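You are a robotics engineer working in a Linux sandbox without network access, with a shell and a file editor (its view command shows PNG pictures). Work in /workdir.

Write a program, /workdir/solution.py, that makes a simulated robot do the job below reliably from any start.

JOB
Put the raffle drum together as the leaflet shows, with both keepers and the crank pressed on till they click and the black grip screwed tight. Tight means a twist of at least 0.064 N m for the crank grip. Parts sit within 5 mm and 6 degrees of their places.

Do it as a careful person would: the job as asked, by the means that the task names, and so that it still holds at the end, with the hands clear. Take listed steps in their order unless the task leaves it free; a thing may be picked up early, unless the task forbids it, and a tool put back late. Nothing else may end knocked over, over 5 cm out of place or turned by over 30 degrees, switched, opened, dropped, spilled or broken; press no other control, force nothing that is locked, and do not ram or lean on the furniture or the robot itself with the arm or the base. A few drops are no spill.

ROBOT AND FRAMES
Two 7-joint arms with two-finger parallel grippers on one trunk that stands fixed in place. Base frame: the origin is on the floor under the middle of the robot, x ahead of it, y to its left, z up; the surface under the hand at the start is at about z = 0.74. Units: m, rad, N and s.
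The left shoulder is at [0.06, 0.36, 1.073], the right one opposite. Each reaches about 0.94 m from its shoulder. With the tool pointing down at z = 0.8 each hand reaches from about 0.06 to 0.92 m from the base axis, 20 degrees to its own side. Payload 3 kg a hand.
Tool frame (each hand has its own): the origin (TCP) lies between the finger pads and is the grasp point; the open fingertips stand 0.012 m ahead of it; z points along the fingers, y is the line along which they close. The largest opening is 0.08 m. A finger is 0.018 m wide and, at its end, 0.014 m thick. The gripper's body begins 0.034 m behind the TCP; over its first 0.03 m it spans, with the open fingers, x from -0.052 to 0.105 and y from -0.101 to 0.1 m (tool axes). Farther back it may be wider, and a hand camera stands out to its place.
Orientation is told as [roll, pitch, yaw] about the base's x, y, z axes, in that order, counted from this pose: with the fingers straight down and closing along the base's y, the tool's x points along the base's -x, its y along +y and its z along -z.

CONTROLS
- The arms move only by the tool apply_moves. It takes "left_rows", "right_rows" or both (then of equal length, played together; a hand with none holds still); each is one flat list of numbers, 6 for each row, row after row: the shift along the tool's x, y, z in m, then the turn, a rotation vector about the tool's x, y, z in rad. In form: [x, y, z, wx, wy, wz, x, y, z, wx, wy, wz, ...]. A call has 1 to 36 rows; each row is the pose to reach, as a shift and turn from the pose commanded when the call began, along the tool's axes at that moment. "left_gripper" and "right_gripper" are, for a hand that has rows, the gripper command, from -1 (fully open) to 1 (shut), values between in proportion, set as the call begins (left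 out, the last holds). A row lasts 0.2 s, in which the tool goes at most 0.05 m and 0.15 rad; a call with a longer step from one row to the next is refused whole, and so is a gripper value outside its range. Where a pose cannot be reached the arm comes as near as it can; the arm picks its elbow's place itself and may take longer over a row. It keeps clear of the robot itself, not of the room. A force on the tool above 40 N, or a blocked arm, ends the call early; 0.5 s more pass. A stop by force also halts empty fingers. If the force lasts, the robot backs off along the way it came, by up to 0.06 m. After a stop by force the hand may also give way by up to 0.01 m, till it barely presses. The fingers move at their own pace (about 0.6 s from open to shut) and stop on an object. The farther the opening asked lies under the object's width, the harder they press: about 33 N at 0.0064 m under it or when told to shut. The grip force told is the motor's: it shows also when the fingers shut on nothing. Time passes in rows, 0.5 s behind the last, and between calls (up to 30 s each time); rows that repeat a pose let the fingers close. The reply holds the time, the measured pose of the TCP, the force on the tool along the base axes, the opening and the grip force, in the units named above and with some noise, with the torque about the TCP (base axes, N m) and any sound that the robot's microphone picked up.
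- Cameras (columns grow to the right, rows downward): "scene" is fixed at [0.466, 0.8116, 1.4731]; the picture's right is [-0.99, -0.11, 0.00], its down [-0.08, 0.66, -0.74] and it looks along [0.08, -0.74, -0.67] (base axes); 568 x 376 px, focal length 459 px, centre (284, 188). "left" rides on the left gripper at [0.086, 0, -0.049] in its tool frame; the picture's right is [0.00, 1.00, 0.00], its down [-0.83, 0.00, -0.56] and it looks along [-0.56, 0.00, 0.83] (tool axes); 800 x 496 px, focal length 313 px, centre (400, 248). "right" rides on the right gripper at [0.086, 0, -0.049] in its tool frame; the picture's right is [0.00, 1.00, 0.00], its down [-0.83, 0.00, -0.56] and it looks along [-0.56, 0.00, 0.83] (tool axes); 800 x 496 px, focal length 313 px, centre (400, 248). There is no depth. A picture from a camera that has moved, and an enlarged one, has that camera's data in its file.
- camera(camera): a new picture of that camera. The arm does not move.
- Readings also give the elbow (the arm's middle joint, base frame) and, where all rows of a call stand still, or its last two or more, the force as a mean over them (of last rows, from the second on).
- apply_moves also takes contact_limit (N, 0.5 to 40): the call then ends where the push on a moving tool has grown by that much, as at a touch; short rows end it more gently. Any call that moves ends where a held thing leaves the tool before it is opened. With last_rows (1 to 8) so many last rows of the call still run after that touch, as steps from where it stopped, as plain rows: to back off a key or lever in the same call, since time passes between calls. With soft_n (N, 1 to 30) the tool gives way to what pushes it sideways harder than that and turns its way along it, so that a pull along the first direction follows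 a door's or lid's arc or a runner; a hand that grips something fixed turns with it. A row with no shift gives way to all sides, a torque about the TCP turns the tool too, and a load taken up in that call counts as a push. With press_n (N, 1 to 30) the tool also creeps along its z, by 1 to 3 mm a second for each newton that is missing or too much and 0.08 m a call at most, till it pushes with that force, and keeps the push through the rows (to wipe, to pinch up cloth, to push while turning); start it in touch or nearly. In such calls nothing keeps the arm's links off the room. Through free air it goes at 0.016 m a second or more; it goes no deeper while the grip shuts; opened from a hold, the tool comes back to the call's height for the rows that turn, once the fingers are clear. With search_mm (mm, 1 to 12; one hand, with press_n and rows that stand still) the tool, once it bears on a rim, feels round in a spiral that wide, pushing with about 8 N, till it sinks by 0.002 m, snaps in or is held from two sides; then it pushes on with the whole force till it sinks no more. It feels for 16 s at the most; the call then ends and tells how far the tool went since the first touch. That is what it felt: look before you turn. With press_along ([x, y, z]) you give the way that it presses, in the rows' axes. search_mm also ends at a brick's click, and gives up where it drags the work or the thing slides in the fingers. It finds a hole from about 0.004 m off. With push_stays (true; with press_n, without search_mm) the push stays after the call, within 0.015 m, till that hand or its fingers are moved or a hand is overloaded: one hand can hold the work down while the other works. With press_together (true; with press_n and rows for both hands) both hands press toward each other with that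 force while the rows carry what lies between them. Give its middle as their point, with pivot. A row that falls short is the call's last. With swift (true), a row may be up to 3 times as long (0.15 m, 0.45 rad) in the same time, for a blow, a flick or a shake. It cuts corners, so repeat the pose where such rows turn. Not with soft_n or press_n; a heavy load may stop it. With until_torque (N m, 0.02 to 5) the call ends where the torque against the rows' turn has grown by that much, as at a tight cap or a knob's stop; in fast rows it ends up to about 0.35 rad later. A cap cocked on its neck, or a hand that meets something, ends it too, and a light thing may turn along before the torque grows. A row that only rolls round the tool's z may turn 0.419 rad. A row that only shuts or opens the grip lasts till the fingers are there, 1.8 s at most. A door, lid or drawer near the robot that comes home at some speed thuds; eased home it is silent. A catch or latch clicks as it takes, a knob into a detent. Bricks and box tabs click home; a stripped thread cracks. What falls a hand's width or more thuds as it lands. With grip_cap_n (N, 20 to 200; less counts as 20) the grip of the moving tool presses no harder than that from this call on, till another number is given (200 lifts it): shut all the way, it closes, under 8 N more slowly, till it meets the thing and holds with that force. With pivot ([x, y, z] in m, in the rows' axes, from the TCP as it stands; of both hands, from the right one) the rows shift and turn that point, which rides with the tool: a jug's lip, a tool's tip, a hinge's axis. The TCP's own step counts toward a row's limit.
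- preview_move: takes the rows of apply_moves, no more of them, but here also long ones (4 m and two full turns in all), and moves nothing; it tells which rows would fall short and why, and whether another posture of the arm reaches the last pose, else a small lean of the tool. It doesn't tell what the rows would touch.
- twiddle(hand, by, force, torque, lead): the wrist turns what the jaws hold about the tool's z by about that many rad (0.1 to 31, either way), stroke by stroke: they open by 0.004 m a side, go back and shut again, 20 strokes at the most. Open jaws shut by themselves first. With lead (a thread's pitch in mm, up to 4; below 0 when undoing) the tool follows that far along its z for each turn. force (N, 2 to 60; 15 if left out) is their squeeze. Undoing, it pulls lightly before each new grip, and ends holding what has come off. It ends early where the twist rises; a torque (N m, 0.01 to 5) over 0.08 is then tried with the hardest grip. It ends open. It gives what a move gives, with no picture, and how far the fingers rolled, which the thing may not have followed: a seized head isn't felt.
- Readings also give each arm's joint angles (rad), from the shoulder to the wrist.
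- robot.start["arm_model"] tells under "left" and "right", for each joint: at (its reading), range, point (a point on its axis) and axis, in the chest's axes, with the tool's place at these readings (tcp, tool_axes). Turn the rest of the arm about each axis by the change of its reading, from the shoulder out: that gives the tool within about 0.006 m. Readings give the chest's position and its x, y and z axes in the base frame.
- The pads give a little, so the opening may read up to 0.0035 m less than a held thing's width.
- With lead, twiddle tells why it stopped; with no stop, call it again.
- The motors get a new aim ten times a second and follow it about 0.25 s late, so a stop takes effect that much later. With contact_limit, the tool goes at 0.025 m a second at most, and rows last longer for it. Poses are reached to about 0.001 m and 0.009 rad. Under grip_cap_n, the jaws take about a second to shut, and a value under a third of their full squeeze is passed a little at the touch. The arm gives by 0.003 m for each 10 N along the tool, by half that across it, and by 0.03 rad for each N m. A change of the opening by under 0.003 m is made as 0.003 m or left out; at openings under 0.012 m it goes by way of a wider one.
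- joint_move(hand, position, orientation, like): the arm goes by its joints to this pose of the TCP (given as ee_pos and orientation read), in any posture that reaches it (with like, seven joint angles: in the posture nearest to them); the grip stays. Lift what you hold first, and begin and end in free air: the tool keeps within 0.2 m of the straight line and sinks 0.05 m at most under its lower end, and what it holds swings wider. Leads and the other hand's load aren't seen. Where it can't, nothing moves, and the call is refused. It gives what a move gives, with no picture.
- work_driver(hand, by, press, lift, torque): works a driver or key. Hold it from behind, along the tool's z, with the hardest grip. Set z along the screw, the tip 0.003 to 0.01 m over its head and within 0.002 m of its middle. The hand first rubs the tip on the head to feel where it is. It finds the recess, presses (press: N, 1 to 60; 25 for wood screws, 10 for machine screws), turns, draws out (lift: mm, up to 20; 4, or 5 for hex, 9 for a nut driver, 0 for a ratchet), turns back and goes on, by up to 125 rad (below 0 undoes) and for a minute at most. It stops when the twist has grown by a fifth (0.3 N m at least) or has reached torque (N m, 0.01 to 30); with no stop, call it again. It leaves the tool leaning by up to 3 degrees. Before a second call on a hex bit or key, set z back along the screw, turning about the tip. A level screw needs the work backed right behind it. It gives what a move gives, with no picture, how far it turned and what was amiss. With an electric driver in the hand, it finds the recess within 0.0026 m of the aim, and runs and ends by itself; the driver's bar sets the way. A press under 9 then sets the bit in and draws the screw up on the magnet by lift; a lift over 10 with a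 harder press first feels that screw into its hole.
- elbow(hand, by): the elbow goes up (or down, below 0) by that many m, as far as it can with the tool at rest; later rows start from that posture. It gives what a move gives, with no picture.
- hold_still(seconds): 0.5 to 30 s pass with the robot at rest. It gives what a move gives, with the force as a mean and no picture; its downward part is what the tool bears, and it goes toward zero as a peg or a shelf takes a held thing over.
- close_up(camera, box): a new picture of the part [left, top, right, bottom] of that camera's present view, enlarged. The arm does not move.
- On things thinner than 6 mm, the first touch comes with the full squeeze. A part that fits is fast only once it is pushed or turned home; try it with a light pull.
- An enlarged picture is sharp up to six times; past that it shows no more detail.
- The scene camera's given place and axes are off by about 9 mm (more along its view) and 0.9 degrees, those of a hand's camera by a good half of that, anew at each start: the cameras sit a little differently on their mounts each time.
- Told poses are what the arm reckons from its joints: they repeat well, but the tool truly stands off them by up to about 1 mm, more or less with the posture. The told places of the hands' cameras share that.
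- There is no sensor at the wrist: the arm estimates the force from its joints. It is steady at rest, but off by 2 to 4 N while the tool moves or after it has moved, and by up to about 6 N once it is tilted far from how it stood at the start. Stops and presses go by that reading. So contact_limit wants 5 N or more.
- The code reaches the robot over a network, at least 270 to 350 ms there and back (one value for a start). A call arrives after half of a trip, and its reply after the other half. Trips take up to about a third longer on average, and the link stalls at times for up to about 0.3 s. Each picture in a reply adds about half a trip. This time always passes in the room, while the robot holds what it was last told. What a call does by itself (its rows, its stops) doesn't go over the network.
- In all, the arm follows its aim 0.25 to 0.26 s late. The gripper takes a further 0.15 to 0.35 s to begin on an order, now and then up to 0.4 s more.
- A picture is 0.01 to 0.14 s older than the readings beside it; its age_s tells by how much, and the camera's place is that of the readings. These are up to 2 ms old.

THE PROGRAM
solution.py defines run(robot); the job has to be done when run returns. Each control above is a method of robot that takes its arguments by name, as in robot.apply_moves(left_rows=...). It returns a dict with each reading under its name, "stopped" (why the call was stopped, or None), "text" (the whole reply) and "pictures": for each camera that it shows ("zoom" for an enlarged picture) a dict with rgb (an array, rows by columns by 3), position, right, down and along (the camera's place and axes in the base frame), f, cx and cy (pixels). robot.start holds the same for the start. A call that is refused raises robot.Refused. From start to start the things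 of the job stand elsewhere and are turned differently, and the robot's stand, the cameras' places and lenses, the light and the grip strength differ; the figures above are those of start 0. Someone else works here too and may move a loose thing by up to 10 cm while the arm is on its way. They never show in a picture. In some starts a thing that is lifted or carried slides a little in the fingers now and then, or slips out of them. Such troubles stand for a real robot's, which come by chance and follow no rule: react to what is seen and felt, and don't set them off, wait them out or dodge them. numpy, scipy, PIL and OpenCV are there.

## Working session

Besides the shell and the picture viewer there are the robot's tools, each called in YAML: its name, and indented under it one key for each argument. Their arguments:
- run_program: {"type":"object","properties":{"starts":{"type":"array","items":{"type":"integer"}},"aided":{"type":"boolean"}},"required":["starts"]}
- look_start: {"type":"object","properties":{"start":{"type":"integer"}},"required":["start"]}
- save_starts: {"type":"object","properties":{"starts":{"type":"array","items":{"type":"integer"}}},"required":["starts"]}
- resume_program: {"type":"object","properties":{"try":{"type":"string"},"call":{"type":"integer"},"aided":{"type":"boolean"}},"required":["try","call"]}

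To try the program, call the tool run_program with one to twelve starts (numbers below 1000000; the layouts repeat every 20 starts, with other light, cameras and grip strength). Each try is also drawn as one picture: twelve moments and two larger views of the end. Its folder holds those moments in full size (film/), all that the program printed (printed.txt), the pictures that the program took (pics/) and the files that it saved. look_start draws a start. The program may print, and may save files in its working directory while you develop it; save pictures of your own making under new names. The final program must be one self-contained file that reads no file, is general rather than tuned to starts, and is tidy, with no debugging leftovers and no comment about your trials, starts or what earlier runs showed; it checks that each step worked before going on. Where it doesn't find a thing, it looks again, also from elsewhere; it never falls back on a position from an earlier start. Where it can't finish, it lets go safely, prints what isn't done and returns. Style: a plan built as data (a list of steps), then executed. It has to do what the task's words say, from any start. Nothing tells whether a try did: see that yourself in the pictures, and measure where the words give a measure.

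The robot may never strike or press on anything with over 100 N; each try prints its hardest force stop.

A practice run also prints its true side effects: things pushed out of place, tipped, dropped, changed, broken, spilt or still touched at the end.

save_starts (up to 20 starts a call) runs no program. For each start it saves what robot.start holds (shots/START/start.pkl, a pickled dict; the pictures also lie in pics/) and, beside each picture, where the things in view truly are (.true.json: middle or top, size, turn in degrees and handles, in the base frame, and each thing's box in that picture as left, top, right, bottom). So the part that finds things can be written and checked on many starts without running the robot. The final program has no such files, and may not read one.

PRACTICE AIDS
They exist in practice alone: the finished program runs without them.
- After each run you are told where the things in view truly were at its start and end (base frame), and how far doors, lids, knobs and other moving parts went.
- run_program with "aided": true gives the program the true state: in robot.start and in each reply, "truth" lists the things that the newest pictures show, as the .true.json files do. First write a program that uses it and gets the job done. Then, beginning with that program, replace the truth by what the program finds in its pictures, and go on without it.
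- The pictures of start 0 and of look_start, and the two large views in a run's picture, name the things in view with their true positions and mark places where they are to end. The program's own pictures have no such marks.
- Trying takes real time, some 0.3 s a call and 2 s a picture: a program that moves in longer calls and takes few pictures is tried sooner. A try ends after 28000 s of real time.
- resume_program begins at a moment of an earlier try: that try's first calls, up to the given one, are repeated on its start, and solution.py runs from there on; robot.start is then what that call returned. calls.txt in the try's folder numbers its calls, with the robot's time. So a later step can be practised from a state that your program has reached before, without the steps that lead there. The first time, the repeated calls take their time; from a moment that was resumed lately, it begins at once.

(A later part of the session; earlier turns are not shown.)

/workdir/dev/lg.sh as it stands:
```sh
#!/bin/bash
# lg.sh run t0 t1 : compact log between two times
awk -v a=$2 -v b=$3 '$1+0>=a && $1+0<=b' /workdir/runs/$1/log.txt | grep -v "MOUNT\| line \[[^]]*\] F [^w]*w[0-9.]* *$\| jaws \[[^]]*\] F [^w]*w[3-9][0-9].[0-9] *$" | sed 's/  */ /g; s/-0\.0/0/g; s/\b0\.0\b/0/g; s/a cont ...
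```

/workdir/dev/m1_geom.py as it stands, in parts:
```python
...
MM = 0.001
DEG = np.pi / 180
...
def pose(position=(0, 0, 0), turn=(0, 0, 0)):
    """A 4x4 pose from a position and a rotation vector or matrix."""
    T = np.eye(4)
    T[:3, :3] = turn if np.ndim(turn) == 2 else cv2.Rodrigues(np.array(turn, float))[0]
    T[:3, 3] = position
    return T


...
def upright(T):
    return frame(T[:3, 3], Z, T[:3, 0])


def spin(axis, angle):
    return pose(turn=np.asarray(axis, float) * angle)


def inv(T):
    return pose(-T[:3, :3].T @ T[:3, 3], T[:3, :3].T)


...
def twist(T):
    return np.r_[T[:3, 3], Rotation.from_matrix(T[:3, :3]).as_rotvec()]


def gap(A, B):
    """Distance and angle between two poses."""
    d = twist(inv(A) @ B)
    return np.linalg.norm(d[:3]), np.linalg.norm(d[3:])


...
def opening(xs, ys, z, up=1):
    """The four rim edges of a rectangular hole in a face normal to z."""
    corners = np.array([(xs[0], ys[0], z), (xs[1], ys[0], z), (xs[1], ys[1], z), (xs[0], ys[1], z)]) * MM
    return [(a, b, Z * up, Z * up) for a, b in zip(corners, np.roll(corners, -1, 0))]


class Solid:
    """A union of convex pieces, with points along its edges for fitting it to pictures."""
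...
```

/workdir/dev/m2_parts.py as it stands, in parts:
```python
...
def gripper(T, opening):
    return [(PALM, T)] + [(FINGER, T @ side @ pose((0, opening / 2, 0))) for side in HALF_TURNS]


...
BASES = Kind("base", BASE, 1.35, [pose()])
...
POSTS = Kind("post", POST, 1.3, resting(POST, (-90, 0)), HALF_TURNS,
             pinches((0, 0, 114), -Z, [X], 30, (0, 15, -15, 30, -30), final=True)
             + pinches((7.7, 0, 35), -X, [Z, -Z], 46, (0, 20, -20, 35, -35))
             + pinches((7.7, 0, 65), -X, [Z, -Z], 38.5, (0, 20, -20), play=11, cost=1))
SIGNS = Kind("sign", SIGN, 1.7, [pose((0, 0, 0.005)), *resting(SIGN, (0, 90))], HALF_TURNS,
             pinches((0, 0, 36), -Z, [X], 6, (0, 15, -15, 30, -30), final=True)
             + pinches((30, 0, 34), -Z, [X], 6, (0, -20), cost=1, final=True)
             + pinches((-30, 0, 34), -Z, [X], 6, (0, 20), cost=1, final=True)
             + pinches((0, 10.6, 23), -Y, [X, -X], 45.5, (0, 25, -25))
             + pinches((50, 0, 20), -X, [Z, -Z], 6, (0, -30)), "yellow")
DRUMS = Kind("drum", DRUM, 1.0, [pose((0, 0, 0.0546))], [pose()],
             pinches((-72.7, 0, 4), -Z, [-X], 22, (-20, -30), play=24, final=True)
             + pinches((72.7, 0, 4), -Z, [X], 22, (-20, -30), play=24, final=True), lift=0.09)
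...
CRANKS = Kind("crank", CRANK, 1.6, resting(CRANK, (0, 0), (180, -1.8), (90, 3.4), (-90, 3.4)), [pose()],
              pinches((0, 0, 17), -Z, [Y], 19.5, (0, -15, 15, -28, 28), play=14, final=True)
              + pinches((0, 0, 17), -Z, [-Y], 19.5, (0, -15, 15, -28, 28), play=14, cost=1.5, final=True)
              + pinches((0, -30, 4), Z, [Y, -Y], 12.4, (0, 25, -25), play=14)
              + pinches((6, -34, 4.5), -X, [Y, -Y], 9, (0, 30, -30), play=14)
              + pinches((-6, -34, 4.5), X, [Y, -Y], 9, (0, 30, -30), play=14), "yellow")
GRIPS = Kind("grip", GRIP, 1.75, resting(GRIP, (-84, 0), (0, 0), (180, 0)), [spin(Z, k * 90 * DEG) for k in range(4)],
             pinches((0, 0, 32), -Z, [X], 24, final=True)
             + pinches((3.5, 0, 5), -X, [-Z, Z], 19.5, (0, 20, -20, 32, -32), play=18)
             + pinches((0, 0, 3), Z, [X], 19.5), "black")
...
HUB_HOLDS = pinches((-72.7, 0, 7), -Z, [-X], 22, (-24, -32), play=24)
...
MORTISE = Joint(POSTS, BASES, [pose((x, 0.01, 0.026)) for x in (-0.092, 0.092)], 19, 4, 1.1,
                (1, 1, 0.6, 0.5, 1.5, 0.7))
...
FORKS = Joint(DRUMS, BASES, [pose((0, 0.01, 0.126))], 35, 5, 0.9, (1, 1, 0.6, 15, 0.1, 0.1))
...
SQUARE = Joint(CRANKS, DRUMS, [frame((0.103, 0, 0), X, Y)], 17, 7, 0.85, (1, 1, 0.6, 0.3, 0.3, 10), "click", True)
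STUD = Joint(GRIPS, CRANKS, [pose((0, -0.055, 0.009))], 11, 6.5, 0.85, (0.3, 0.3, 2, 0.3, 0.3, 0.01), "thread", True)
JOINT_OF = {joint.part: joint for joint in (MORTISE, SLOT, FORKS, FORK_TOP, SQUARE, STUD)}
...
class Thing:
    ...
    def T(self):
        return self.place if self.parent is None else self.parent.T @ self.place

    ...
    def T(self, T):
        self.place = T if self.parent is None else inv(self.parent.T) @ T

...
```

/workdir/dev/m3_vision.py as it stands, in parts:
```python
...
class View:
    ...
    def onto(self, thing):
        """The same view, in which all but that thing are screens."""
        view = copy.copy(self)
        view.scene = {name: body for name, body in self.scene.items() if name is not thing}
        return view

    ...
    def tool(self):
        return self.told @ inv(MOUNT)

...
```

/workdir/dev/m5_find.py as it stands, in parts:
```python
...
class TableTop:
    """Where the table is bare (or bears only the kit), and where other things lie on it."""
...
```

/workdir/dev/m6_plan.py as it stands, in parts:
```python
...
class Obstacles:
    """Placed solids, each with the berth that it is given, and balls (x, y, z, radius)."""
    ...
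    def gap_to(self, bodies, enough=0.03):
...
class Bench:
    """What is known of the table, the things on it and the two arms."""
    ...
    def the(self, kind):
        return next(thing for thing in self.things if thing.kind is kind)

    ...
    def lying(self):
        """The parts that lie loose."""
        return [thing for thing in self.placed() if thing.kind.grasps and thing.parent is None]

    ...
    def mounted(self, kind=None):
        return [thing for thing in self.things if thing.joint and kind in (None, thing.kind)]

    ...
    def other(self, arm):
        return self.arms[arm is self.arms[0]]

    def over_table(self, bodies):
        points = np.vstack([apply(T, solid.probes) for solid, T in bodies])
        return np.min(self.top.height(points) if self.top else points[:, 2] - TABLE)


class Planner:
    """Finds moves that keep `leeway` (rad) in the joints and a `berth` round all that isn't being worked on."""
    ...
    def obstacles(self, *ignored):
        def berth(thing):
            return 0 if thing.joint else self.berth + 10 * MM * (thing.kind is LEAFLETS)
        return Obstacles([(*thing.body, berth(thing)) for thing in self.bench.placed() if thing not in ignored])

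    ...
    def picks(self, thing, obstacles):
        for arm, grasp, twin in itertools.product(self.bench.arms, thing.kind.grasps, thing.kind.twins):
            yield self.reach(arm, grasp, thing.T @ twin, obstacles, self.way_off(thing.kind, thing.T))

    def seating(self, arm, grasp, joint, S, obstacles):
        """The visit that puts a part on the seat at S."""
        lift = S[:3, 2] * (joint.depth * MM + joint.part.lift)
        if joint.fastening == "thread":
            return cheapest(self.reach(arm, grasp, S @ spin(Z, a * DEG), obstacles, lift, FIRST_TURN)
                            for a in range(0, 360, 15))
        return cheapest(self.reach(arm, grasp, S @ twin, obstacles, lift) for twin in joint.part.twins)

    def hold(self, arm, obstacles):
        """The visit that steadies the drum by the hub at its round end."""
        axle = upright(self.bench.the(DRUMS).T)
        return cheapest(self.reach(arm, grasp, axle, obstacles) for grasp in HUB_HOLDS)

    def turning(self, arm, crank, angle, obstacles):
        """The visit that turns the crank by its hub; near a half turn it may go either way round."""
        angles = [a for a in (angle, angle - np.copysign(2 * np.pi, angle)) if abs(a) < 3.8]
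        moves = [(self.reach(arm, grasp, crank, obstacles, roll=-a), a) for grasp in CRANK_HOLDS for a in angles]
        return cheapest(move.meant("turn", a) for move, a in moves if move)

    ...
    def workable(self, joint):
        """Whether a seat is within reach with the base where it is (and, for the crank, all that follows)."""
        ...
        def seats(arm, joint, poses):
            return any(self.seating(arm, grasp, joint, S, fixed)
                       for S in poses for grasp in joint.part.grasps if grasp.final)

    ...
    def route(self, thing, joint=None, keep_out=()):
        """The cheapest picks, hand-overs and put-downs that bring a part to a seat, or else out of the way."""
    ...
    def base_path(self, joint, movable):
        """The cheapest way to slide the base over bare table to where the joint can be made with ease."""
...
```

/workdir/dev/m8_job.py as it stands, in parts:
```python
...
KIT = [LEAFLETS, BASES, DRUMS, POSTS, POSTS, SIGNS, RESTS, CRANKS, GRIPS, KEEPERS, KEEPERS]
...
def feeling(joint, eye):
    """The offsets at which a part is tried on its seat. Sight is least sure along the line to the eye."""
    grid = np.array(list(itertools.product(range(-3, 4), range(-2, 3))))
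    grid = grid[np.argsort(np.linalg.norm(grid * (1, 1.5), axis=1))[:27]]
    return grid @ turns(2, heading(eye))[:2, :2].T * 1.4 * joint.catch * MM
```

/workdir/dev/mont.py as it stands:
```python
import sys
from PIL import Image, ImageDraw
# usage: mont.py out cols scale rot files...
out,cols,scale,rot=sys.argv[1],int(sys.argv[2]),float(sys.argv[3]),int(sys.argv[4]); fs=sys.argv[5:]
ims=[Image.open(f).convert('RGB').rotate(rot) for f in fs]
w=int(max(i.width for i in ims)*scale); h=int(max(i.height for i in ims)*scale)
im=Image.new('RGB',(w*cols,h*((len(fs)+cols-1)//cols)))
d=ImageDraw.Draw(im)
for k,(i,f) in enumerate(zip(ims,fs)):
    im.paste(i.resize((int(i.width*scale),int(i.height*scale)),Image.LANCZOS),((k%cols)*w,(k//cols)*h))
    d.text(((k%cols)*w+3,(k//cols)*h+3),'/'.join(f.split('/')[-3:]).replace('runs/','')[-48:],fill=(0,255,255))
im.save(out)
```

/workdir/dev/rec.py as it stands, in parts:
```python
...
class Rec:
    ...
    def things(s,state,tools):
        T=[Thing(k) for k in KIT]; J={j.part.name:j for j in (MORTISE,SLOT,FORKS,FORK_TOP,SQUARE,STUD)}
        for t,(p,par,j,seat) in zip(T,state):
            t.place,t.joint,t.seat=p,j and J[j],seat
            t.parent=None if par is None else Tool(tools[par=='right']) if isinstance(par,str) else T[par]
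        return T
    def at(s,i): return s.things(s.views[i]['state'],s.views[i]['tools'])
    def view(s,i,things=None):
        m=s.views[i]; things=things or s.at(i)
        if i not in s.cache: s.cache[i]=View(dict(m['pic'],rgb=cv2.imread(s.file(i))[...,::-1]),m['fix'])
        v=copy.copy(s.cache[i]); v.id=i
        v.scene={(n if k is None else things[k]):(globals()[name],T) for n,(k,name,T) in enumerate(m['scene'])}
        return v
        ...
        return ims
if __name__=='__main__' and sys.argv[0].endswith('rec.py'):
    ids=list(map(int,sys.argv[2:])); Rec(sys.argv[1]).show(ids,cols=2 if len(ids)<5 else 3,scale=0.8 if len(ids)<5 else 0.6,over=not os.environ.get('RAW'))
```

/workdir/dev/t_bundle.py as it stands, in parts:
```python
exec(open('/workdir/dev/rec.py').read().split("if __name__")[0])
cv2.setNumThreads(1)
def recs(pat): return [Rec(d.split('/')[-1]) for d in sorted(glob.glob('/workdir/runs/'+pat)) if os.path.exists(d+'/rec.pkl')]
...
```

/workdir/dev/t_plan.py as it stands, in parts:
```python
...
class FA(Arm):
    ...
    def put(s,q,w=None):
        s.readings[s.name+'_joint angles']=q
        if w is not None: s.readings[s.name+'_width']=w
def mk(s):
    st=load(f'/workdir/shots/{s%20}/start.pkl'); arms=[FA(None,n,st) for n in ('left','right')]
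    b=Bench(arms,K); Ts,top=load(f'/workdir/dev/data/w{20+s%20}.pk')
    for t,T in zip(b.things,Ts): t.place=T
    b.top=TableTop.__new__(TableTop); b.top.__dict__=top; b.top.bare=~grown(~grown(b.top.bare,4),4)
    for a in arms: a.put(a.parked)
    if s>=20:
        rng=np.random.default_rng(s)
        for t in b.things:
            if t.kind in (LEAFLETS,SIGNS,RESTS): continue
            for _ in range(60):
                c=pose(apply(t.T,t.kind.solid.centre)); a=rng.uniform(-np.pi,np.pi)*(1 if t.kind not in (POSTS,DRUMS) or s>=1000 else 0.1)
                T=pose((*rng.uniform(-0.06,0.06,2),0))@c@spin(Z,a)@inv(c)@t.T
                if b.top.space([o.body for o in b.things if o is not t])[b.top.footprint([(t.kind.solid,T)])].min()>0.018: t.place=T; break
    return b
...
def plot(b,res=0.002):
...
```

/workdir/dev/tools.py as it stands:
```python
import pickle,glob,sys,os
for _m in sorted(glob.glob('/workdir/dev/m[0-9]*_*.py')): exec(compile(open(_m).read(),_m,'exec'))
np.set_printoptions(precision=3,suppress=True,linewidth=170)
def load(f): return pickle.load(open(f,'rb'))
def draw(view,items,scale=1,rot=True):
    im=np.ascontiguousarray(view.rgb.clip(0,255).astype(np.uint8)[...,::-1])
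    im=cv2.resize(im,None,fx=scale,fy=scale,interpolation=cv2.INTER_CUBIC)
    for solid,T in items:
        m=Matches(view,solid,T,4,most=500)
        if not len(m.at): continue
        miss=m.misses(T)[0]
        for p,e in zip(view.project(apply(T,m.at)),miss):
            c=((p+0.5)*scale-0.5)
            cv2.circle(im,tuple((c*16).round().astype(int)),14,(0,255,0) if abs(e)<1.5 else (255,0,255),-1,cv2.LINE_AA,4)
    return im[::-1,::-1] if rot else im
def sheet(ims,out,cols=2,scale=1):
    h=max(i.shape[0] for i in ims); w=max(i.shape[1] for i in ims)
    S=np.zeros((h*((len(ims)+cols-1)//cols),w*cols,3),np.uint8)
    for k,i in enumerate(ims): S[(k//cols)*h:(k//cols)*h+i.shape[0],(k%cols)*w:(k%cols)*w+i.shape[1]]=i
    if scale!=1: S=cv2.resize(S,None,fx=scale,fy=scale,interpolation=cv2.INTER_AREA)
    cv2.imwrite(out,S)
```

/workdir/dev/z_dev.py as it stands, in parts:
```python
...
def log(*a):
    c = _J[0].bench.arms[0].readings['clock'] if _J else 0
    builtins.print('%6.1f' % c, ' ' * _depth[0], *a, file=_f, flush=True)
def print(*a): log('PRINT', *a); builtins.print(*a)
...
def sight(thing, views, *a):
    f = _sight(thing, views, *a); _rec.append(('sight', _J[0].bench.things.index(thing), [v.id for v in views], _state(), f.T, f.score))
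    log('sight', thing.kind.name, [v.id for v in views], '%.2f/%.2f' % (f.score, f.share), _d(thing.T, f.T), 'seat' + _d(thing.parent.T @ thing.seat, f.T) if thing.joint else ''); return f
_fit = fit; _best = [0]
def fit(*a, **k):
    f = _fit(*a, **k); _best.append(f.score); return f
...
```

View /workdir/pics/a.png

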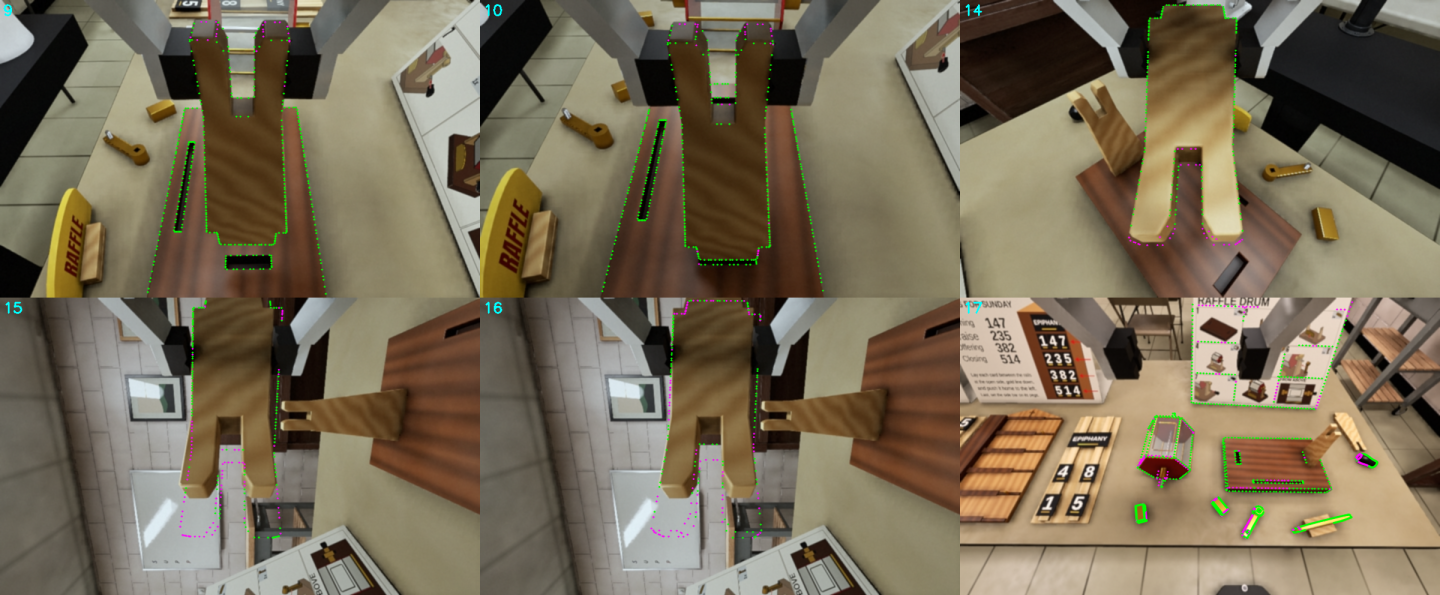

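```bash
cd /workdir && export OMP_NUM_THREADS=1 OPENBLAS_NUM_THREADS=1 && cat > /tmp/m.py <<'E'
exec(open('/workdir/dev/t_bundle.py').read())
np.set_printoptions(precision=1,suppress=True,linewidth=170,sign=' ')
print((feeling(MORTISE,X)/1.54/MM)[:13].round().tolist())
U=np.repeat([MM,DEG],3)
def slotonly(k): return Solid([],opening((-60.7,60.7),(-61.6,-54.4),26),0.5) if k is SIGNS else Solid([],opening((-98.5,-85.5),(-10.5,30.5),26)+opening((85.5,98.5),(-10.5,30.5),26),0.5)
for R in recs('026_*'):
    L=[l for l in open(R.d+'/log.txt')]
    for n,(k,i,vs,st,P,sc) in enumerate(R.rec[:-1]):
        nx=R.rec[n+1]
        if k=='load' and KIT[i] in (POSTS,SIGNS) and nx[0]=='sight' and nx[1]==1 and len(nx[2])==2:
            j=[a for a,l in enumerate(L) if 'load %s %d '%(KIT[i].name,vs[0]) in l][0]; tries=-1
            for l in L[j+1:]:
                if 'jaws' in l: break
                tries+='height' in l
            th=R.at(vs[0]); V=[R.view(v,th) for v in nx[2]]; v=V[1]; tool=v.tool; S=KIT[i].solid
            tip=pose((0,0,-0.0188 if KIT[i] is POSTS else 0))
            f=fit(S,tool@P,[v.onto(th[i])],(3,1,3,2,6,3),tool,2*MM)
            d=(inv(tool)@f.T@tip)[:3,3]-(P@tip)[:3,3]
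            B=nx[4]; seat=min(JOINT_OF[KIT[i]].seats,key=lambda s:gap(B@s,tool)[0])
            g=fit(slotonly(KIT[i]),B,[u.onto(th[1]) for u in V],(3,3,.01,.01,.01,1 if KIT[i] is SIGNS else .01),B@seat,2*MM)
            e=inv(tool)[:3,:3]@((g.T@seat)[:3,3]-(B@seat)[:3,3])
            print(R.d[-2:],KIT[i].name,vs[0],R.views[vs[0]]['arm'][0],'tries',tries,'tipfree',d/MM,twist(inv(tool)@f.T@inv(P))[3:]/DEG,'%.2f/%.2f'%(sc,f.score),'hole',e[:2]/MM,'%.1f'%(twist(inv(B)@g.T)[5]/DEG),'z%.1f'%((B[2,3]-.74)/MM),'lean%.0f'%(np.arcsin(tool[2,0])/DEG))
E
python3 /tmp/m.py
```

```text
[[0.0, 0.0], [-1.0, 0.0], [1.0, 0.0], [0.0, 1.0], [0.0, -1.0], [-1.0, -1.0], [-1.0, 1.0], [1.0, 1.0], [1.0, -1.0], [2.0, 0.0], [-2.0, 0.0], [2.0, -1.0], [-2.0, 1.0]]
41 post 10 r tries 6 tipfree [ 0.4 -0.  -0.3] [ 0.   0.5  0. ] 0.86/0.88 hole [-0. -0.] 0.0 z2.3 lean0
41 post 35 l tries 1 tipfree [ 0.2 -0.  -0.1] [ 0.   0.2 -0.1] 0.85/0.85 hole [-0.1 -0.2] -0.0 z1.1 lean-0
41 sign 40 r tries 5 tipfree [-0.1  0.   0.1] [ 0.  0. -0.] 0.97/0.97 hole [ 0.1 -0.3] -0.1 z2.4 lean-0
42 post 10 l tries 1 tipfree [-0.1 -0.   0.3] [-0.   0.2  0. ] 0.88/0.90 hole [-0.1  0.3] 0.0 z1.2 lean0
42 post 18 l tries 1 tipfree [ 0.1  0.  -0.1] [-0.  0.  0.] 0.90/0.92 hole [ 0.1 -0. ] -0.0 z1.4 lean-0
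42 sign 23 l tries 3 tipfree [ 0.1 -0.1 -0.1] [ 0.1  0.7  0. ] 0.97/0.97 hole [ 0.  -0.4] -0.2 z1.2 lean0
43 post 24 l tries 1 tipfree [ 0.1 -0.  -0. ] [ 0.   0.1  0. ] 0.90/0.90 hole [-0.1 -0.4] 0.0 z1.3 lean-0
43 post 32 r tries 1 tipfree [-0.   0.   0.2] [-0.   0.1 -0.1] 0.91/0.93 hole [-0.  -0.2] 0.0 z1.4 lean0
43 sign 37 r tries 1 tipfree [ 0.1 -0.  -0.2] [-0.  0. -0.] 0.97/0.98 hole [-0.  0.] 0.0 z1.4 lean-0
44 post 28 l tries 1 tipfree [ 0.1  0.1  0.2] [-0.   0.4 -0.1] 0.90/0.91 hole [-0.   0.2] 0.0 z0.9 lean-0
44 post 36 l tries 1 tipfree [ 0.3  0.  -0.6] [ 0.   0.6 -0.1] 0.87/0.95 hole [ 0.1  0.2] 0.0 z0.7 lean-15
44 sign 41 r tries 2 tipfree [ 0.3  0.  -0.3] [-0.   0.8 -0. ] 0.98/0.98 hole [-0.   0.5] 0.2 z1.5 lean0
45 post 10 l tries 1 tipfree [ 0.3 -0.1 -0.3] [ 0.   0.3  0.2] 0.88/0.93 hole [-0.1 -0. ] -0.0 z1.0 lean0
45 post 19 l tries 1 tipfree [ 0.2 -0.  -0.4] [ 0.  -0.1  0. ] 0.90/0.86 hole [ 0.1  0. ] -0.0 z1.1 lean-0
45 sign 30 r tries 1 tipfree [ 0.   0.1 -0.2] [-0.  -0.1 -0. ] 0.97/0.97 hole [-0.   0.3] 0.3 z1.5 lean-0
47 post 10 l tries 1 tipfree [ 0.3  0.  -0.4] [-0.   0.3 -0. ] 0.85/0.90 hole [ 0.3 -0.5] -0.0 z-0.2 lean0
47 post 18 l tries 1 tipfree [ 0.2 -0.  -0.1] [ 0.   0.1 -0.1] 0.89/0.89 hole [-0.  -0.2] 0.0 z0.4 lean0
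51 post 13 l tries 1 tipfree [-0.   0.   0.2] [-0.   0.2 -0. ] 0.85/0.87 hole [-0.1 -0.2] 0.0 z0.7 lean0
51 post 21 l tries 1 tipfree [ 0.   0.  -0.1] [-0. -0. -0.] 0.93/0.92 hole [ 0.3 -0.2] -0.0 z1.2 lean-0
51 sign 26 l tries 1 tipfree [ 0.8 -0.1 -1.3] [-0.   1.5  0.1] 0.95/0.97 hole [ 0.   0.1] -0.1 z0.7 lean0
52 post 13 r tries 1 tipfree [ 0.1 -0.  -0.1] [ 0.  0. -0.] 0.88/0.88 hole [ 0.1 -0.2] 0.0 z0.5 lean-0
52 post 21 l tries 1 tipfree [ 0.  -0.  -0.1] [ 0. -0.  0.] 0.88/0.87 hole [ 0.2  0.1] 0.0 z1.3 lean-1
52 sign 26 l tries 1 tipfree [ 0.1 -0.   0. ] [ 0.   0.4 -0. ] 0.99/0.98 hole [-0.   0.1] -0.0 z0.8 lean-0
```

```bash
cd /workdir && W=135 dev/lg.sh 026_start45 310 321 | grep -v sight; W=135 dev/lg.sh 026_start45 330 452 | grep "drum\|refus\|jaws" | grep -v "sight\|TAKE\|BRING"; echo; W=135 dev/lg.sh 026_start45 596 893 | grep -v "sight [^pk]\|height\|touch \[[^]]*\] F [^w]*w[0-9.]* *$\|jaws" | awk '$1<625 || $1>755' | cut -c1-130; grep -c . runs/026_start45/calls.txt; sed -n 175,183p runs/026_start45/calls.txt | cut -c1-150
```

```text
 313.0 . r touch [-0.3 0.3 0.3 | 0 0 0] F [0, 0, -0.5] w46.1 
 314.7 . r touch [-0.4 0.4 0.4 | 0 -0.1 -0.1] F [0.1, 0, -0.6] w46.1 
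 316.6 . r jaws [0 -0.2 0.2 | 0 -0.1 -0.1] F [1.4, -1.2, -0.8] w21.5 
 319.1 SEAT drum right g[0] c1.1 at[0.578, 009, 0.867]
 320.8 . r swing [-3.9 1.8 9.4 | -0.2 -1.0 0] F [0.1, -1.7, 1.8] w0.0 stopped (right hand): the held thing left the tool; the commanded
 320.8 PRINT Setback while trying to lay the drum in the forks: the drum slipped out of the fingers.
 320.8 SURVEY
 352.8 on_a_seat drum 0.34 False
 352.8 search drum [0.593, 0.239, 0.796] True
 380.1 examine drum [42, 43, 44, 45] ([0.593, 0.239, 0.796], [0, 0, 1.0])
 380.1 PICK drum right g[0] c0.4 at[0.593, 0.239, 0.796]
 406.6 . r jaws [0.6 0 -0.3 | 0 0.1 0.1] F [1.4, -1.6, -1.1] w21.5 
 409.0 SEAT drum right g[0] c1.1 at[0.577, 007, 0.868]
 412.6 load drum 48 0.19 0.99 [-1.4 -0.1 1.1 | 0.3 11.5 -0.3] vs grasp [-1.9 -0.1 1.5 | 0.3 11.5 -0.3] SLID4
 412.6 SEAT drum right g[] c1.8 at[0.577, 007, 0.868]
 415.1 load drum 49 0.64 0.99 [-0.1 0 0.1 | 0.1 1.4 0] vs grasp [-0.1 0 0.1 | 0.1 1.4 0] SLID4
 421.1 load drum 50 0.19 0.94 [-0.2 0.4 1.5 | 3.5 14.1 -3.1] vs grasp [-0.3 0.4 1.7 | 3.7 15.5 -3.1] SLID64
 421.1 SEAT drum right g[] c2.7 at[0.576, 009, 0.868]
 436.4 refused it found no way there; nothing moved
 444.3 load drum 51 0.24 0.95 [-0.4 0.3 1.4 | 2.6 11.0 -3.0] vs grasp [-0.4 0.3 1.4 | 2.6 11.0 -3.0] SLID4
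 444.3 SEAT drum right g[] c2.2 at[0.576, 009, 0.868]
 446.6 load drum 52 0.97 0.97 [0 0 0 | 0 0.1 0] vs grasp [0 0 0 | 0 0.1 0] 

 597.3 load keeper 62 0.82 0.82 [0 0.3 0 | 0 0 -0.4] vs grasp [0.2 0.3 -0.4 | 0 0 -0.4] 
 597.3 sight post [62] 0.80/0.35 [7.9 -0.4 0 | -0.1 -0.7 0] seat[8.1 0.8 -0.4 | 0.2 -0.5 0.2]
 601.8 load keeper 63 0.77 0.77 [0.1 0.1 0 | 0 0 0] vs grasp [0.3 0.3 -0.4 | 0 0 -0.4] 
 601.8 sight post [62, 63] 0.79/0.35 [0 -0.1 0 | 0 0 0] seat[8.1 0.7 -0.4 | 0.2 -0.5 0.2]
 609.2 . r touch [-0.1 0.5 -5.9 | -0.2 0.1 0] F [2.0, -0.1, 1.3] w35.4 stopped in row 12 (right hand): the force on the tool chang
 609.2 PRESS_HOME right [-0. 0.01 -1. ] 0
 618.5 . r line [-1.1 0.2 -11.8 | 0.2 -0.4 0] F [-0.6, -2.2, 19.5] w35.7 ['heard: snap'] 
 623.6 sight post [64] 0.41/0.17 [-8.2 -0.6 0.4 | -0.3 0.1 -0.2] seat[-0.1 0.1 -0.1 | -0.1 -0.5 0.1]
 623.6 sight keeper [64] 1.00/1.00 [0.4 -0.1 0.5 | -0.2 2.7 0] seat[0.4 -0.1 0.5 | -0.2 2.7 0]
 623.6 SURVEY
 756.2 TAKE post left g[] c-28.5 at[0.485, 012, 0.769]
 762.1 sight post [84] 0.97/0.24 [1.0 -1.9 -0.5 | -0.1 -0.6 0.3] seat[0.3 -1.0 -0.5 | 0 -0.5 0.1]
 767.5 sight post [84, 85] 0.97/0.24 [0 0 0 | 0 0 0] seat[0.3 -1.0 -0.5 | 0 -0.5 0.1]
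 771.2 PRINT Setback while trying to press the crank on till it clicks: the fingers didn't close squarely on the post.
 771.2 SURVEY
 805.8 roll [382.0, -294.0, -188.0, -570.0, -295.0, -418.0]
 805.8 sight post [87, 89, 91, 93] 0.88/0.34 [0 -0.1 0.1 | 0 -0.1 0.2] seat[1.0 0.8 0 | -0.1 2.1 -0.3]
 805.8 sight post [87, 89, 91, 93] 0.73/0.51 [-0.9 2.2 0.6 | 0 0.6 0] seat[-0.7 1.3 0.1 | 0 0.1 0.1]
 805.8 sight keeper [87, 89, 91, 93] 0.87/1.00 [0.1 0.3 -0.2 | -0.1 -0.4 -0.4] seat[0.3 -1.0 -0.6 | 0.3 0.3 0.7]
 805.8 sight keeper [87, 89, 91, 93] 0.70/1.00 [1.0 0 0.6 | -0.7 -1.3 -0.1] seat[0.2 -0.8 -0.5 | -0.1 -0.1 0.1]
 805.8 MAKE_ROOM crank
 805.8 PRINT Setback while trying to press the crank on till it clicks: found no way to get at the place of the crank.
 805.8 SURVEY
 862.2 roll [464.0, -283.0, -128.0, -648.0, -243.0, -352.0]
 862.2 sight post [95, 97, 99, 101] 0.89/0.34 [-0.2 0 0 | 0 0 0] seat[0.8 0.9 0 | -0.2 2.1 -0.4]
 862.2 sight post [95, 97, 99, 101] 0.74/0.50 [-0.1 -0.1 -0.1 | 0 0 0] seat[-0.8 1.2 0 | 0 0.1 0.1]
 862.2 sight keeper [95, 97, 99, 101] 0.82/1.00 [-0.1 -0.1 0.4 | -0.3 0.2 0] seat[0.1 -1.1 -0.3 | 0 0.5 0.7]
 862.2 sight keeper [95, 97, 99, 101] 0.71/1.00 [-0.3 0.1 0 | 0.1 0.3 0.6] seat[-0.1 -0.8 -0.5 | -0.1 0.1 0.7]
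 862.2 MAKE_ROOM crank
 862.2 TAKE post left g[] c-28.5 at[0.484, 012, 0.769]
 874.1 sight post [102] 0.97/0.24 [0.7 -1.1 -0.1 | 0.1 -0.6 -0.2] seat[-0.1 0.1 -0.1 | 0.1 -0.5 0]
 879.6 sight post [102, 103] 0.97/0.24 [-0.1 0 0.2 | 0 0.1 0] seat[-0.2 0.1 0.1 | 0.1 -0.4 0]
473
175 314.7 s apply_moves
176 316.6 s apply_moves
177 319.1 s apply_moves
178 320.8 s joint_move
179 323.7 s joint_move
180 325.8 s joint_move
181 328.5 s joint_move
182 328.8 s camera
183 329.3 s close_up
```

```bash
cd /workdir && awk '$1+0>=767 && $1+0<=772 || $1+0>=880' runs/026_start45/log.txt | grep " \. " | cut -c1-150; echo; grep " \. " runs/026_start44/log.txt | tail -5| cut -c1-150; echo;  grep " \. " runs/026_start47/log.txt | tail -5| cut -c1-150; ls runs/026_start45/film; python3 dev/rec.py 026_start45 102 103 104;  python3 dev/mont.py pics/b.png 2 1 0 runs/026_start45/film/11_* runs/026_start51/film/11_*; python3 -c "
import cv2,numpy as np
a=cv2.imread('/workdir/pics/a.png');b=cv2.imread('/workdir/pics/b.png');print(a.shape,b.shape)
a[397:,640:]=cv2.resize(b[:,:b.shape[1]//2],(640,a.shape[0]-397));cv2.imwrite('/workdir/pics/a.png',a)"
```

```text
 767.5     . l touch [0.4 -0.5 -0.5 | 0.1 -0.2 0.3] F [1.8, -0.1, 1.3] w49.9   
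 769.3     . l touch [0.3 -0.5 -0.6 | 0.1 -0.2 0.3] F [1.8, -0.1, 1.2] w49.9   
 771.2     . l jaws [-0.0 -0.4 0.2 | -0.1 -0.2 -0.1] F [1.4, 0.0, 1.0] w35.4   
 881.3     . l touch [0.0 -0.5 0.8 | 0.1 -0.0 0.1] F [-1.8, -1.9, 1.0] w50.5   
 884.0     . l jaws [0.2 -0.3 0.6 | 0.1 -0.0 -0.0] F [-1.4, -1.9, 0.8] w29.9   
 889.5    . l touch [0.2 0.2 -0.2 | -0.2 -0.2 0.6] F [0.6, 1.1, -3.2] w30.7   
 890.9    . l jaws [-0.2 -0.1 -0.5 | -0.1 -0.2 0.1] F [1.1, 0.3, 0.1] w49.3   
 893.7    . l line [0.3 0.6 0.3 | 0.0 -0.2 0.1] F [-0.1, -0.1, 0.0] w49.6   

 467.4     . l touch [-0.6 0.1 0.4 | 0.1 0.0 0.0] F [-0.3, 0.0, 2.4] w49.6   
 469.2     . l jaws [-0.5 -0.2 0.1 | -0.0 -0.1 0.0] F [0.0, -1.2, 4.0] w30.0   
 471.7    . l touch [-0.5 -1.2 0.8 | 0.0 0.0 -0.6] F [0.2, -1.2, 1.1] w30.1   
 472.9    . l jaws [-0.1 0.2 0.7 | -0.2 -0.2 -0.0] F [0.3, 0.0, 0.0] w50.1   
 474.9    . l line [-0.1 -0.3 -0.1 | -0.2 -0.2 -0.1] F [-0.3, -0.9, -0.5] w50.1   

 223.0     . l touch [-0.3 -0.4 0.1 | 0.1 -0.2 -0.2] F [-0.4, 0.1, -0.4] w50.1   
 224.6     . l jaws [-0.3 -0.3 0.1 | 0.1 -0.2 -0.2] F [0.1, 0.5, -0.3] w30.0   
 229.1    . l touch [0.3 -0.2 -0.6 | -0.3 0.4 -0.4] F [3.4, 2.0, -1.1] w30.0   
 230.5    . l jaws [-0.8 0.4 -0.5 | 0.1 0.2 0.0] F [2.6, 0.8, 0.2] w50.1   
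 232.5    . l line [0.0 -0.5 -0.2 | 0.2 0.2 0.0] F [1.6, -0.2, 0.8] w50.1   
00_0s.png
01_23s.png
02_76s.png
03_104s.png
04_152s.png
05_193s.png
06_273s.png
07_340s.png
08_477s.png
09_596s.png
10_838s.png
11_894s.png
(794, 1280, 3) (400, 1280, 3)
```

View /workdir/pics/a.png

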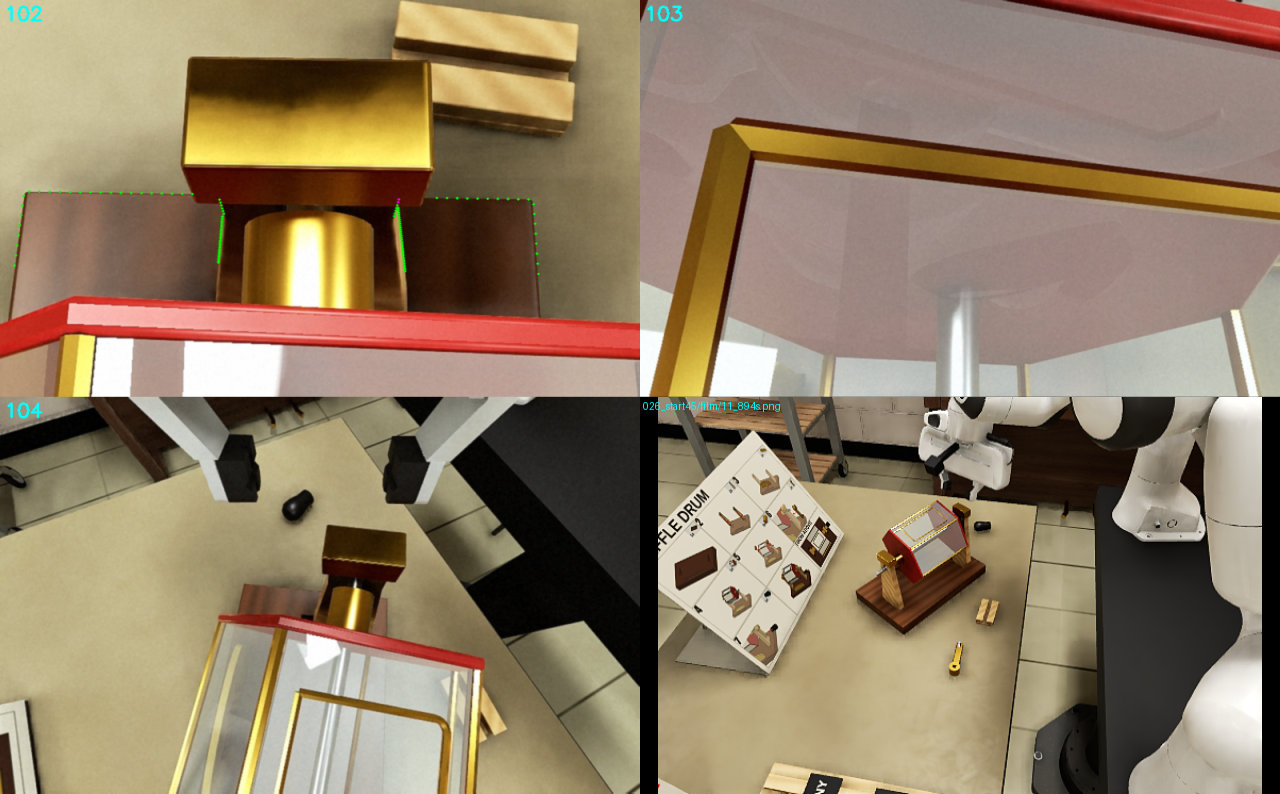

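```bash
cd /workdir && export OMP_NUM_THREADS=1 OPENBLAS_NUM_THREADS=1 && cat > dev/t_off.py <<'E'
# offline Bench from a dev run's record: b,P,R=bench_at('026_start45', view id or None for the end)
import sys; _a=sys.argv; sys.argv=['x']
exec(open('/workdir/dev/t_plan.py').read())
exec(open('/workdir/dev/rec.py').read().split("if __name__")[0].split('\n',2)[2]); sys.argv=_a
def bench_at(name,n=None):
    R=Rec(name); s=int(name.split('start')[1]); st=load(f'/workdir/shots/{s%20}/start.pkl'); arms=[FA(None,k,st) for k in ('left','right')]
    b=Bench(arms,K); b.top=TableTop.__new__(TableTop); b.top.__dict__=R.top
    for a in arms: a.put(a.parked)
    for t,(p,par,j,seat) in zip(b.things,R.end if n is None else R.views[n]['state']):
        t.place=p; t.parent=None if par is None else arms[par=='right'] if isinstance(par,str) else b.things[par]
        if j: t.joint=JOINT_OF[t.kind]; t.seat=min(t.joint.seats,key=lambda S:gap(S,seat)[0])
        if isinstance(par,str):
            g=min(t.kind.grasps,key=lambda g:np.dot(gap(g.G,inv(p)),(30,1))); t.parent.load=t; t.parent.grasp=g if gap(g.G,inv(p))[0]<4*MM and gap(g.G,inv(p))[1]<5*DEG else replace(g,G=inv(p)); t.parent.put(t.parent.q,g.width)
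    return b,Planner(b),R
E
cat > /tmp/p.py <<'E'
exec(open('/workdir/dev/t_off.py').read())
b,P,R=bench_at('026_start51'); c=b.the(CRANKS); print(c.T, P.workable(SQUARE), [(m.arm.name,CRANKS.grasps.index(m.grasp)) for m in P.picks(c,P.obstacles(c)) if m], P.route(c,SQUARE)); im=[plot(b)]
for g in CRANKS.grasps: 
    if (c.T@g.G)[2,2]<-.5: print(CRANKS.grasps.index(g),'%.1f'%(b.over_table(gripper(c.T@g.G,g.opening))/MM),end='; ')
for n in (73,81):
    b,P,R=bench_at('026_start45',n); t0=time.time(); p=P.base_path(SQUARE,b.lying()); print(n,p and len(p),time.time()-t0, twist(b.the(DRUMS).place), b.the(BASES).T[:3,3])
    if p: goal=p[-1]
b,P,R=bench_at('026_start45',73); b.the(BASES).T=goal; im.append(plot(b)); fx=P.obstacles(*b.lying())
raised=goal@FORKS.seats[0]@spin(X,np.pi)@SQUARE.seats[0]
for a in b.arms: print(a.name,[m and round(m.cost,1) for m in (P.turning(a,raised,np.pi,fx),P.hold(b.other(a),fx),P.seating(a,GRIPS.grasps[0],STUD,raised@STUD.seats[0],fx))])
for g in HUB_HOLDS: print([(t.kind.name,round(Obstacles([(*t.body,0)]).gap_to(gripper(upright(b.the(DRUMS).T)@g.G,g.opening))/MM,1)) for t in b.mounted()])
cv2.imwrite('pics/a.png',np.hstack(im))
E
python3 /tmp/p.py; W=140 dev/lg.sh 026_start51 469 541 | grep "crank"
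```

```text
[[ 0.043  0.986  0.161  0.584]
 [ 0.028  0.16  -0.987 -0.269]
 [-0.999  0.047 -0.02   0.753]
 [ 0.     0.     0.     1.   ]] False [('left', 23), ('left', 27), ('right', 22), ('right', 23), ('right', 24), ('right', 25), ('right', 26), ('right', 27)] None
22 4.9; 23 4.3; 24 4.2; 25 4.9; 26 4.2; 27 4.3; 73 None 42.051594495773315 [ 0.001  0.01   0.126 -0.184 -0.     0.001] [ 0.578 -0.017  0.742]
81 7 1.2387051582336426 [ 0.001  0.01   0.127 -0.126  0.     0.   ] [ 0.578 -0.017  0.743]
left [np.float64(1.1), None, np.float64(0.4)]
right [None, None, None]
[('drum', np.float64(1.5)), ('post', np.float64(30.0)), ('post', np.float64(4.0)), ('sign', np.float64(30.0)), ('keeper', np.float64(30.0)), ('keeper', np.float64(-0.5))]
[('drum', np.float64(1.1)), ('post', np.float64(30.0)), ('post', np.float64(3.2)), ('sign', np.float64(30.0)), ('keeper', np.float64(30.0)), ('keeper', np.float64(-2.8))]
 499.0 on_a_seat crank 0.34 False
 499.0 search crank [0.524, -0.284, 0.741] False
 540.2 examine crank [62, 63, 64, 65] ([0.584, -0.269, 0.753], [-1.0, 0.05, 02])
 540.2 MAKE_ROOM crank
 540.2 PRINT Setback while trying to press the crank on till it clicks: found no way to get at the place of the crank.
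```

```bash
cd /workdir; W=200 dev/lg.sh 026_start41 844 902 | grep -v "SURVEY\|sight \(leaf\|sign\|keep\|post\)\|touch \[[^]]*\] F [^w]*w[0-9.]* *$"; echo;  W=120 dev/lg.sh 026_start52 465 600 | grep "crank\|PRINT"; grep -h -B1 -A1 refused runs/026_start{43,52}/log.txt | cut -c1-200
```

```text
 846.2 SEAT grip right g[0] c0.6 at[0.529, 092, 0.922]
 846.2 refused it found no way there; nothing moved
 853.1 refused it found no way there; nothing moved
 854.7 refused it found no way there; nothing moved
 854.7 refused it found no way there; nothing moved
 854.7 PRINT Setback while trying to start the grip on the crank's stud: the right arm refused a move: it found no way there; nothing moved.
 876.5 sight base [87, 89] 0.94/0.63 [-1.7 -0.9 0.5 | 0 0 0] 
 876.5 sight drum [88, 90] 0.87/0.90 [0.3 -0.2 1.0 | -5.2 0.1 0] seat[-0.5 0.7 -0.8 | 174.5 -0.1 0.1]
 876.5 roll [-50.0, -130.0, -102.0, -28.0, -12.0, -129.0]
 876.5 sight crank [88, 90] 0.97/0.64 [0.5 -0.4 0 | 0 -0.1 1.6] seat[-0.1 -0.2 0.7 | -0.1 0 1.9]
 876.5 TURN_CRANK 3.141592653589793 0.20943951023931956
 876.5 BRING grip grip
 876.5 SEAT grip right g[0] c0.5 at[0.531, 09, 0.922]
 887.0 STEADY left
 887.0 TAKE drum left g[] c1.4 at[0.528, 0.022, 0.867]
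 891.2 sight base [91] 1.00/0.04 [-0.1 -0.6 -0.4 | 0 0 -0.7] 
 891.2 sight drum [91] 0.79/0.79 [-0.4 0.2 -0.3 | 1.3 -0.1 -0.2] seat[-0.9 0.6 -0.5 | 175.8 0.2 -0.1]
 896.9 sight base [91, 92] 1.00/0.04 [-0.1 0.3 -0.3 | 0 0 0.3] 
 896.9 sight drum [91, 92] 0.71/0.79 [0.2 0.1 -0.3 | 0 -0.1 0.1] seat[-0.6 0.5 -0.2 | 175.9 0 -0.2]
 901.0 . l jaws [-0.4 0.3 -0.3 | -0.1 0 0.1] F [0.5, -1.4, 1.1] w21.4 
 901.0 sight base [93] 1.00/0.04 [0 0.2 0 | 0 0 0.1] 
 901.0 sight drum [93] 0.99/0.44 [0.1 -0.1 -0.5 | -6.2 0.1 0.1] seat[-0.6 0.7 0.3 | 169.7 -0.1 0]
 901.0 load grip 94 0.82 0.82 [-0.2 0 0 | 0.1 0 -0.2] vs grasp [0.2 -0.1 0.4 | 0.1 0 -0.2] 
 901.0 sight base [94] 0.00/0.00 [0 0 0 | 0 0 0] 
 901.0 sight drum [94] 0.53/0.04 [0.5 0.5 0.4 | 12.1 0 -0.1] seat[-0.1 0.1 -0.1 | -178.2 0 0]
 901.0 sight crank [94] 0.29/0.46 [0.3 -0.4 -0.5 | 0.1 0 -1.9] seat[0.2 -0.6 0.2 | 0 0 0]
 901.0 PRINT Setback while trying to start the grip on the crank's stud: the crank isn't where it was.

 474.0 sight crank [51] 0.29/1.00 [-1.5 0.4 0 | 0 0 4.2] 
 474.0 PRINT Setback while trying to press the crank on till it clicks: the crank isn't where it was.
 504.4 sight crank [52, 54, 56, 58] 0.63/1.00 [0.1 0.5 0.1 | 0 0 0.2] 
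 504.4 BRING crank crank
 504.4 PICK crank right g[0] c0.6 at[0.457, -0.324, 0.74]
 504.4 TAKE crank right g[0] c0.6 at[0.457, -0.324, 0.74]
 516.7 sight crank [60] 0.29/1.00 [0.2 0.9 0 | 0 0 1.1] 
 516.7 PRINT Setback while trying to press the crank on till it clicks: the crank isn't where it was.
 547.9 sight crank [61, 63, 65, 67] 0.64/1.00 [-0.1 -0.4 0 | 0 0 0.1] 
 547.9 BRING crank crank
 547.9 PICK crank right g[1] c1.6 at[0.457, -0.324, 0.74]
 547.9 TAKE crank right g[1] c1.6 at[0.457, -0.324, 0.74]
 561.0 sight crank [69] 0.38/1.00 [-1.4 -0.4 0.2 | 0 0 4.5] 
 561.0 PRINT Setback while trying to press the crank on till it clicks: the crank isn't where it was.
 592.0 sight crank [70, 72, 74, 76] 0.66/1.00 [-0.7 0.3 0.3 | 0 0 0.7] 
 592.0 BRING crank crank
 592.0 PICK crank right g[1] c1.6 at[0.456, -0.324, 0.741]
 592.0 TAKE crank right g[1] c1.6 at[0.456, -0.324, 0.741]
 345.1    SEAT drum left g[0] c1.0 at[0.553, 0.045, 0.867]
 345.1     refused it found no way there; nothing moved
 354.2     load drum 41 0.56 0.99 [0.0 0.0 -0.2 | 0.0 2.0 0.1] vs grasp [-0.2 0.0 -0.3 | 0.0 2.0 0.1] SLID4
--
 739.0    HAND_OVER grip left g[0] c2.9 at[0.466, 0.0, 0.94]
 739.0     refused it found no way there; nothing moved
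 750.5     load grip 90 0.70 0.76 [-0.7 -0.0 -0.7 | 0.0 1.0 0.1] vs grasp [-0.7 -0.0 -0.6 | 0.0 1.0 0.1] SLID2
```

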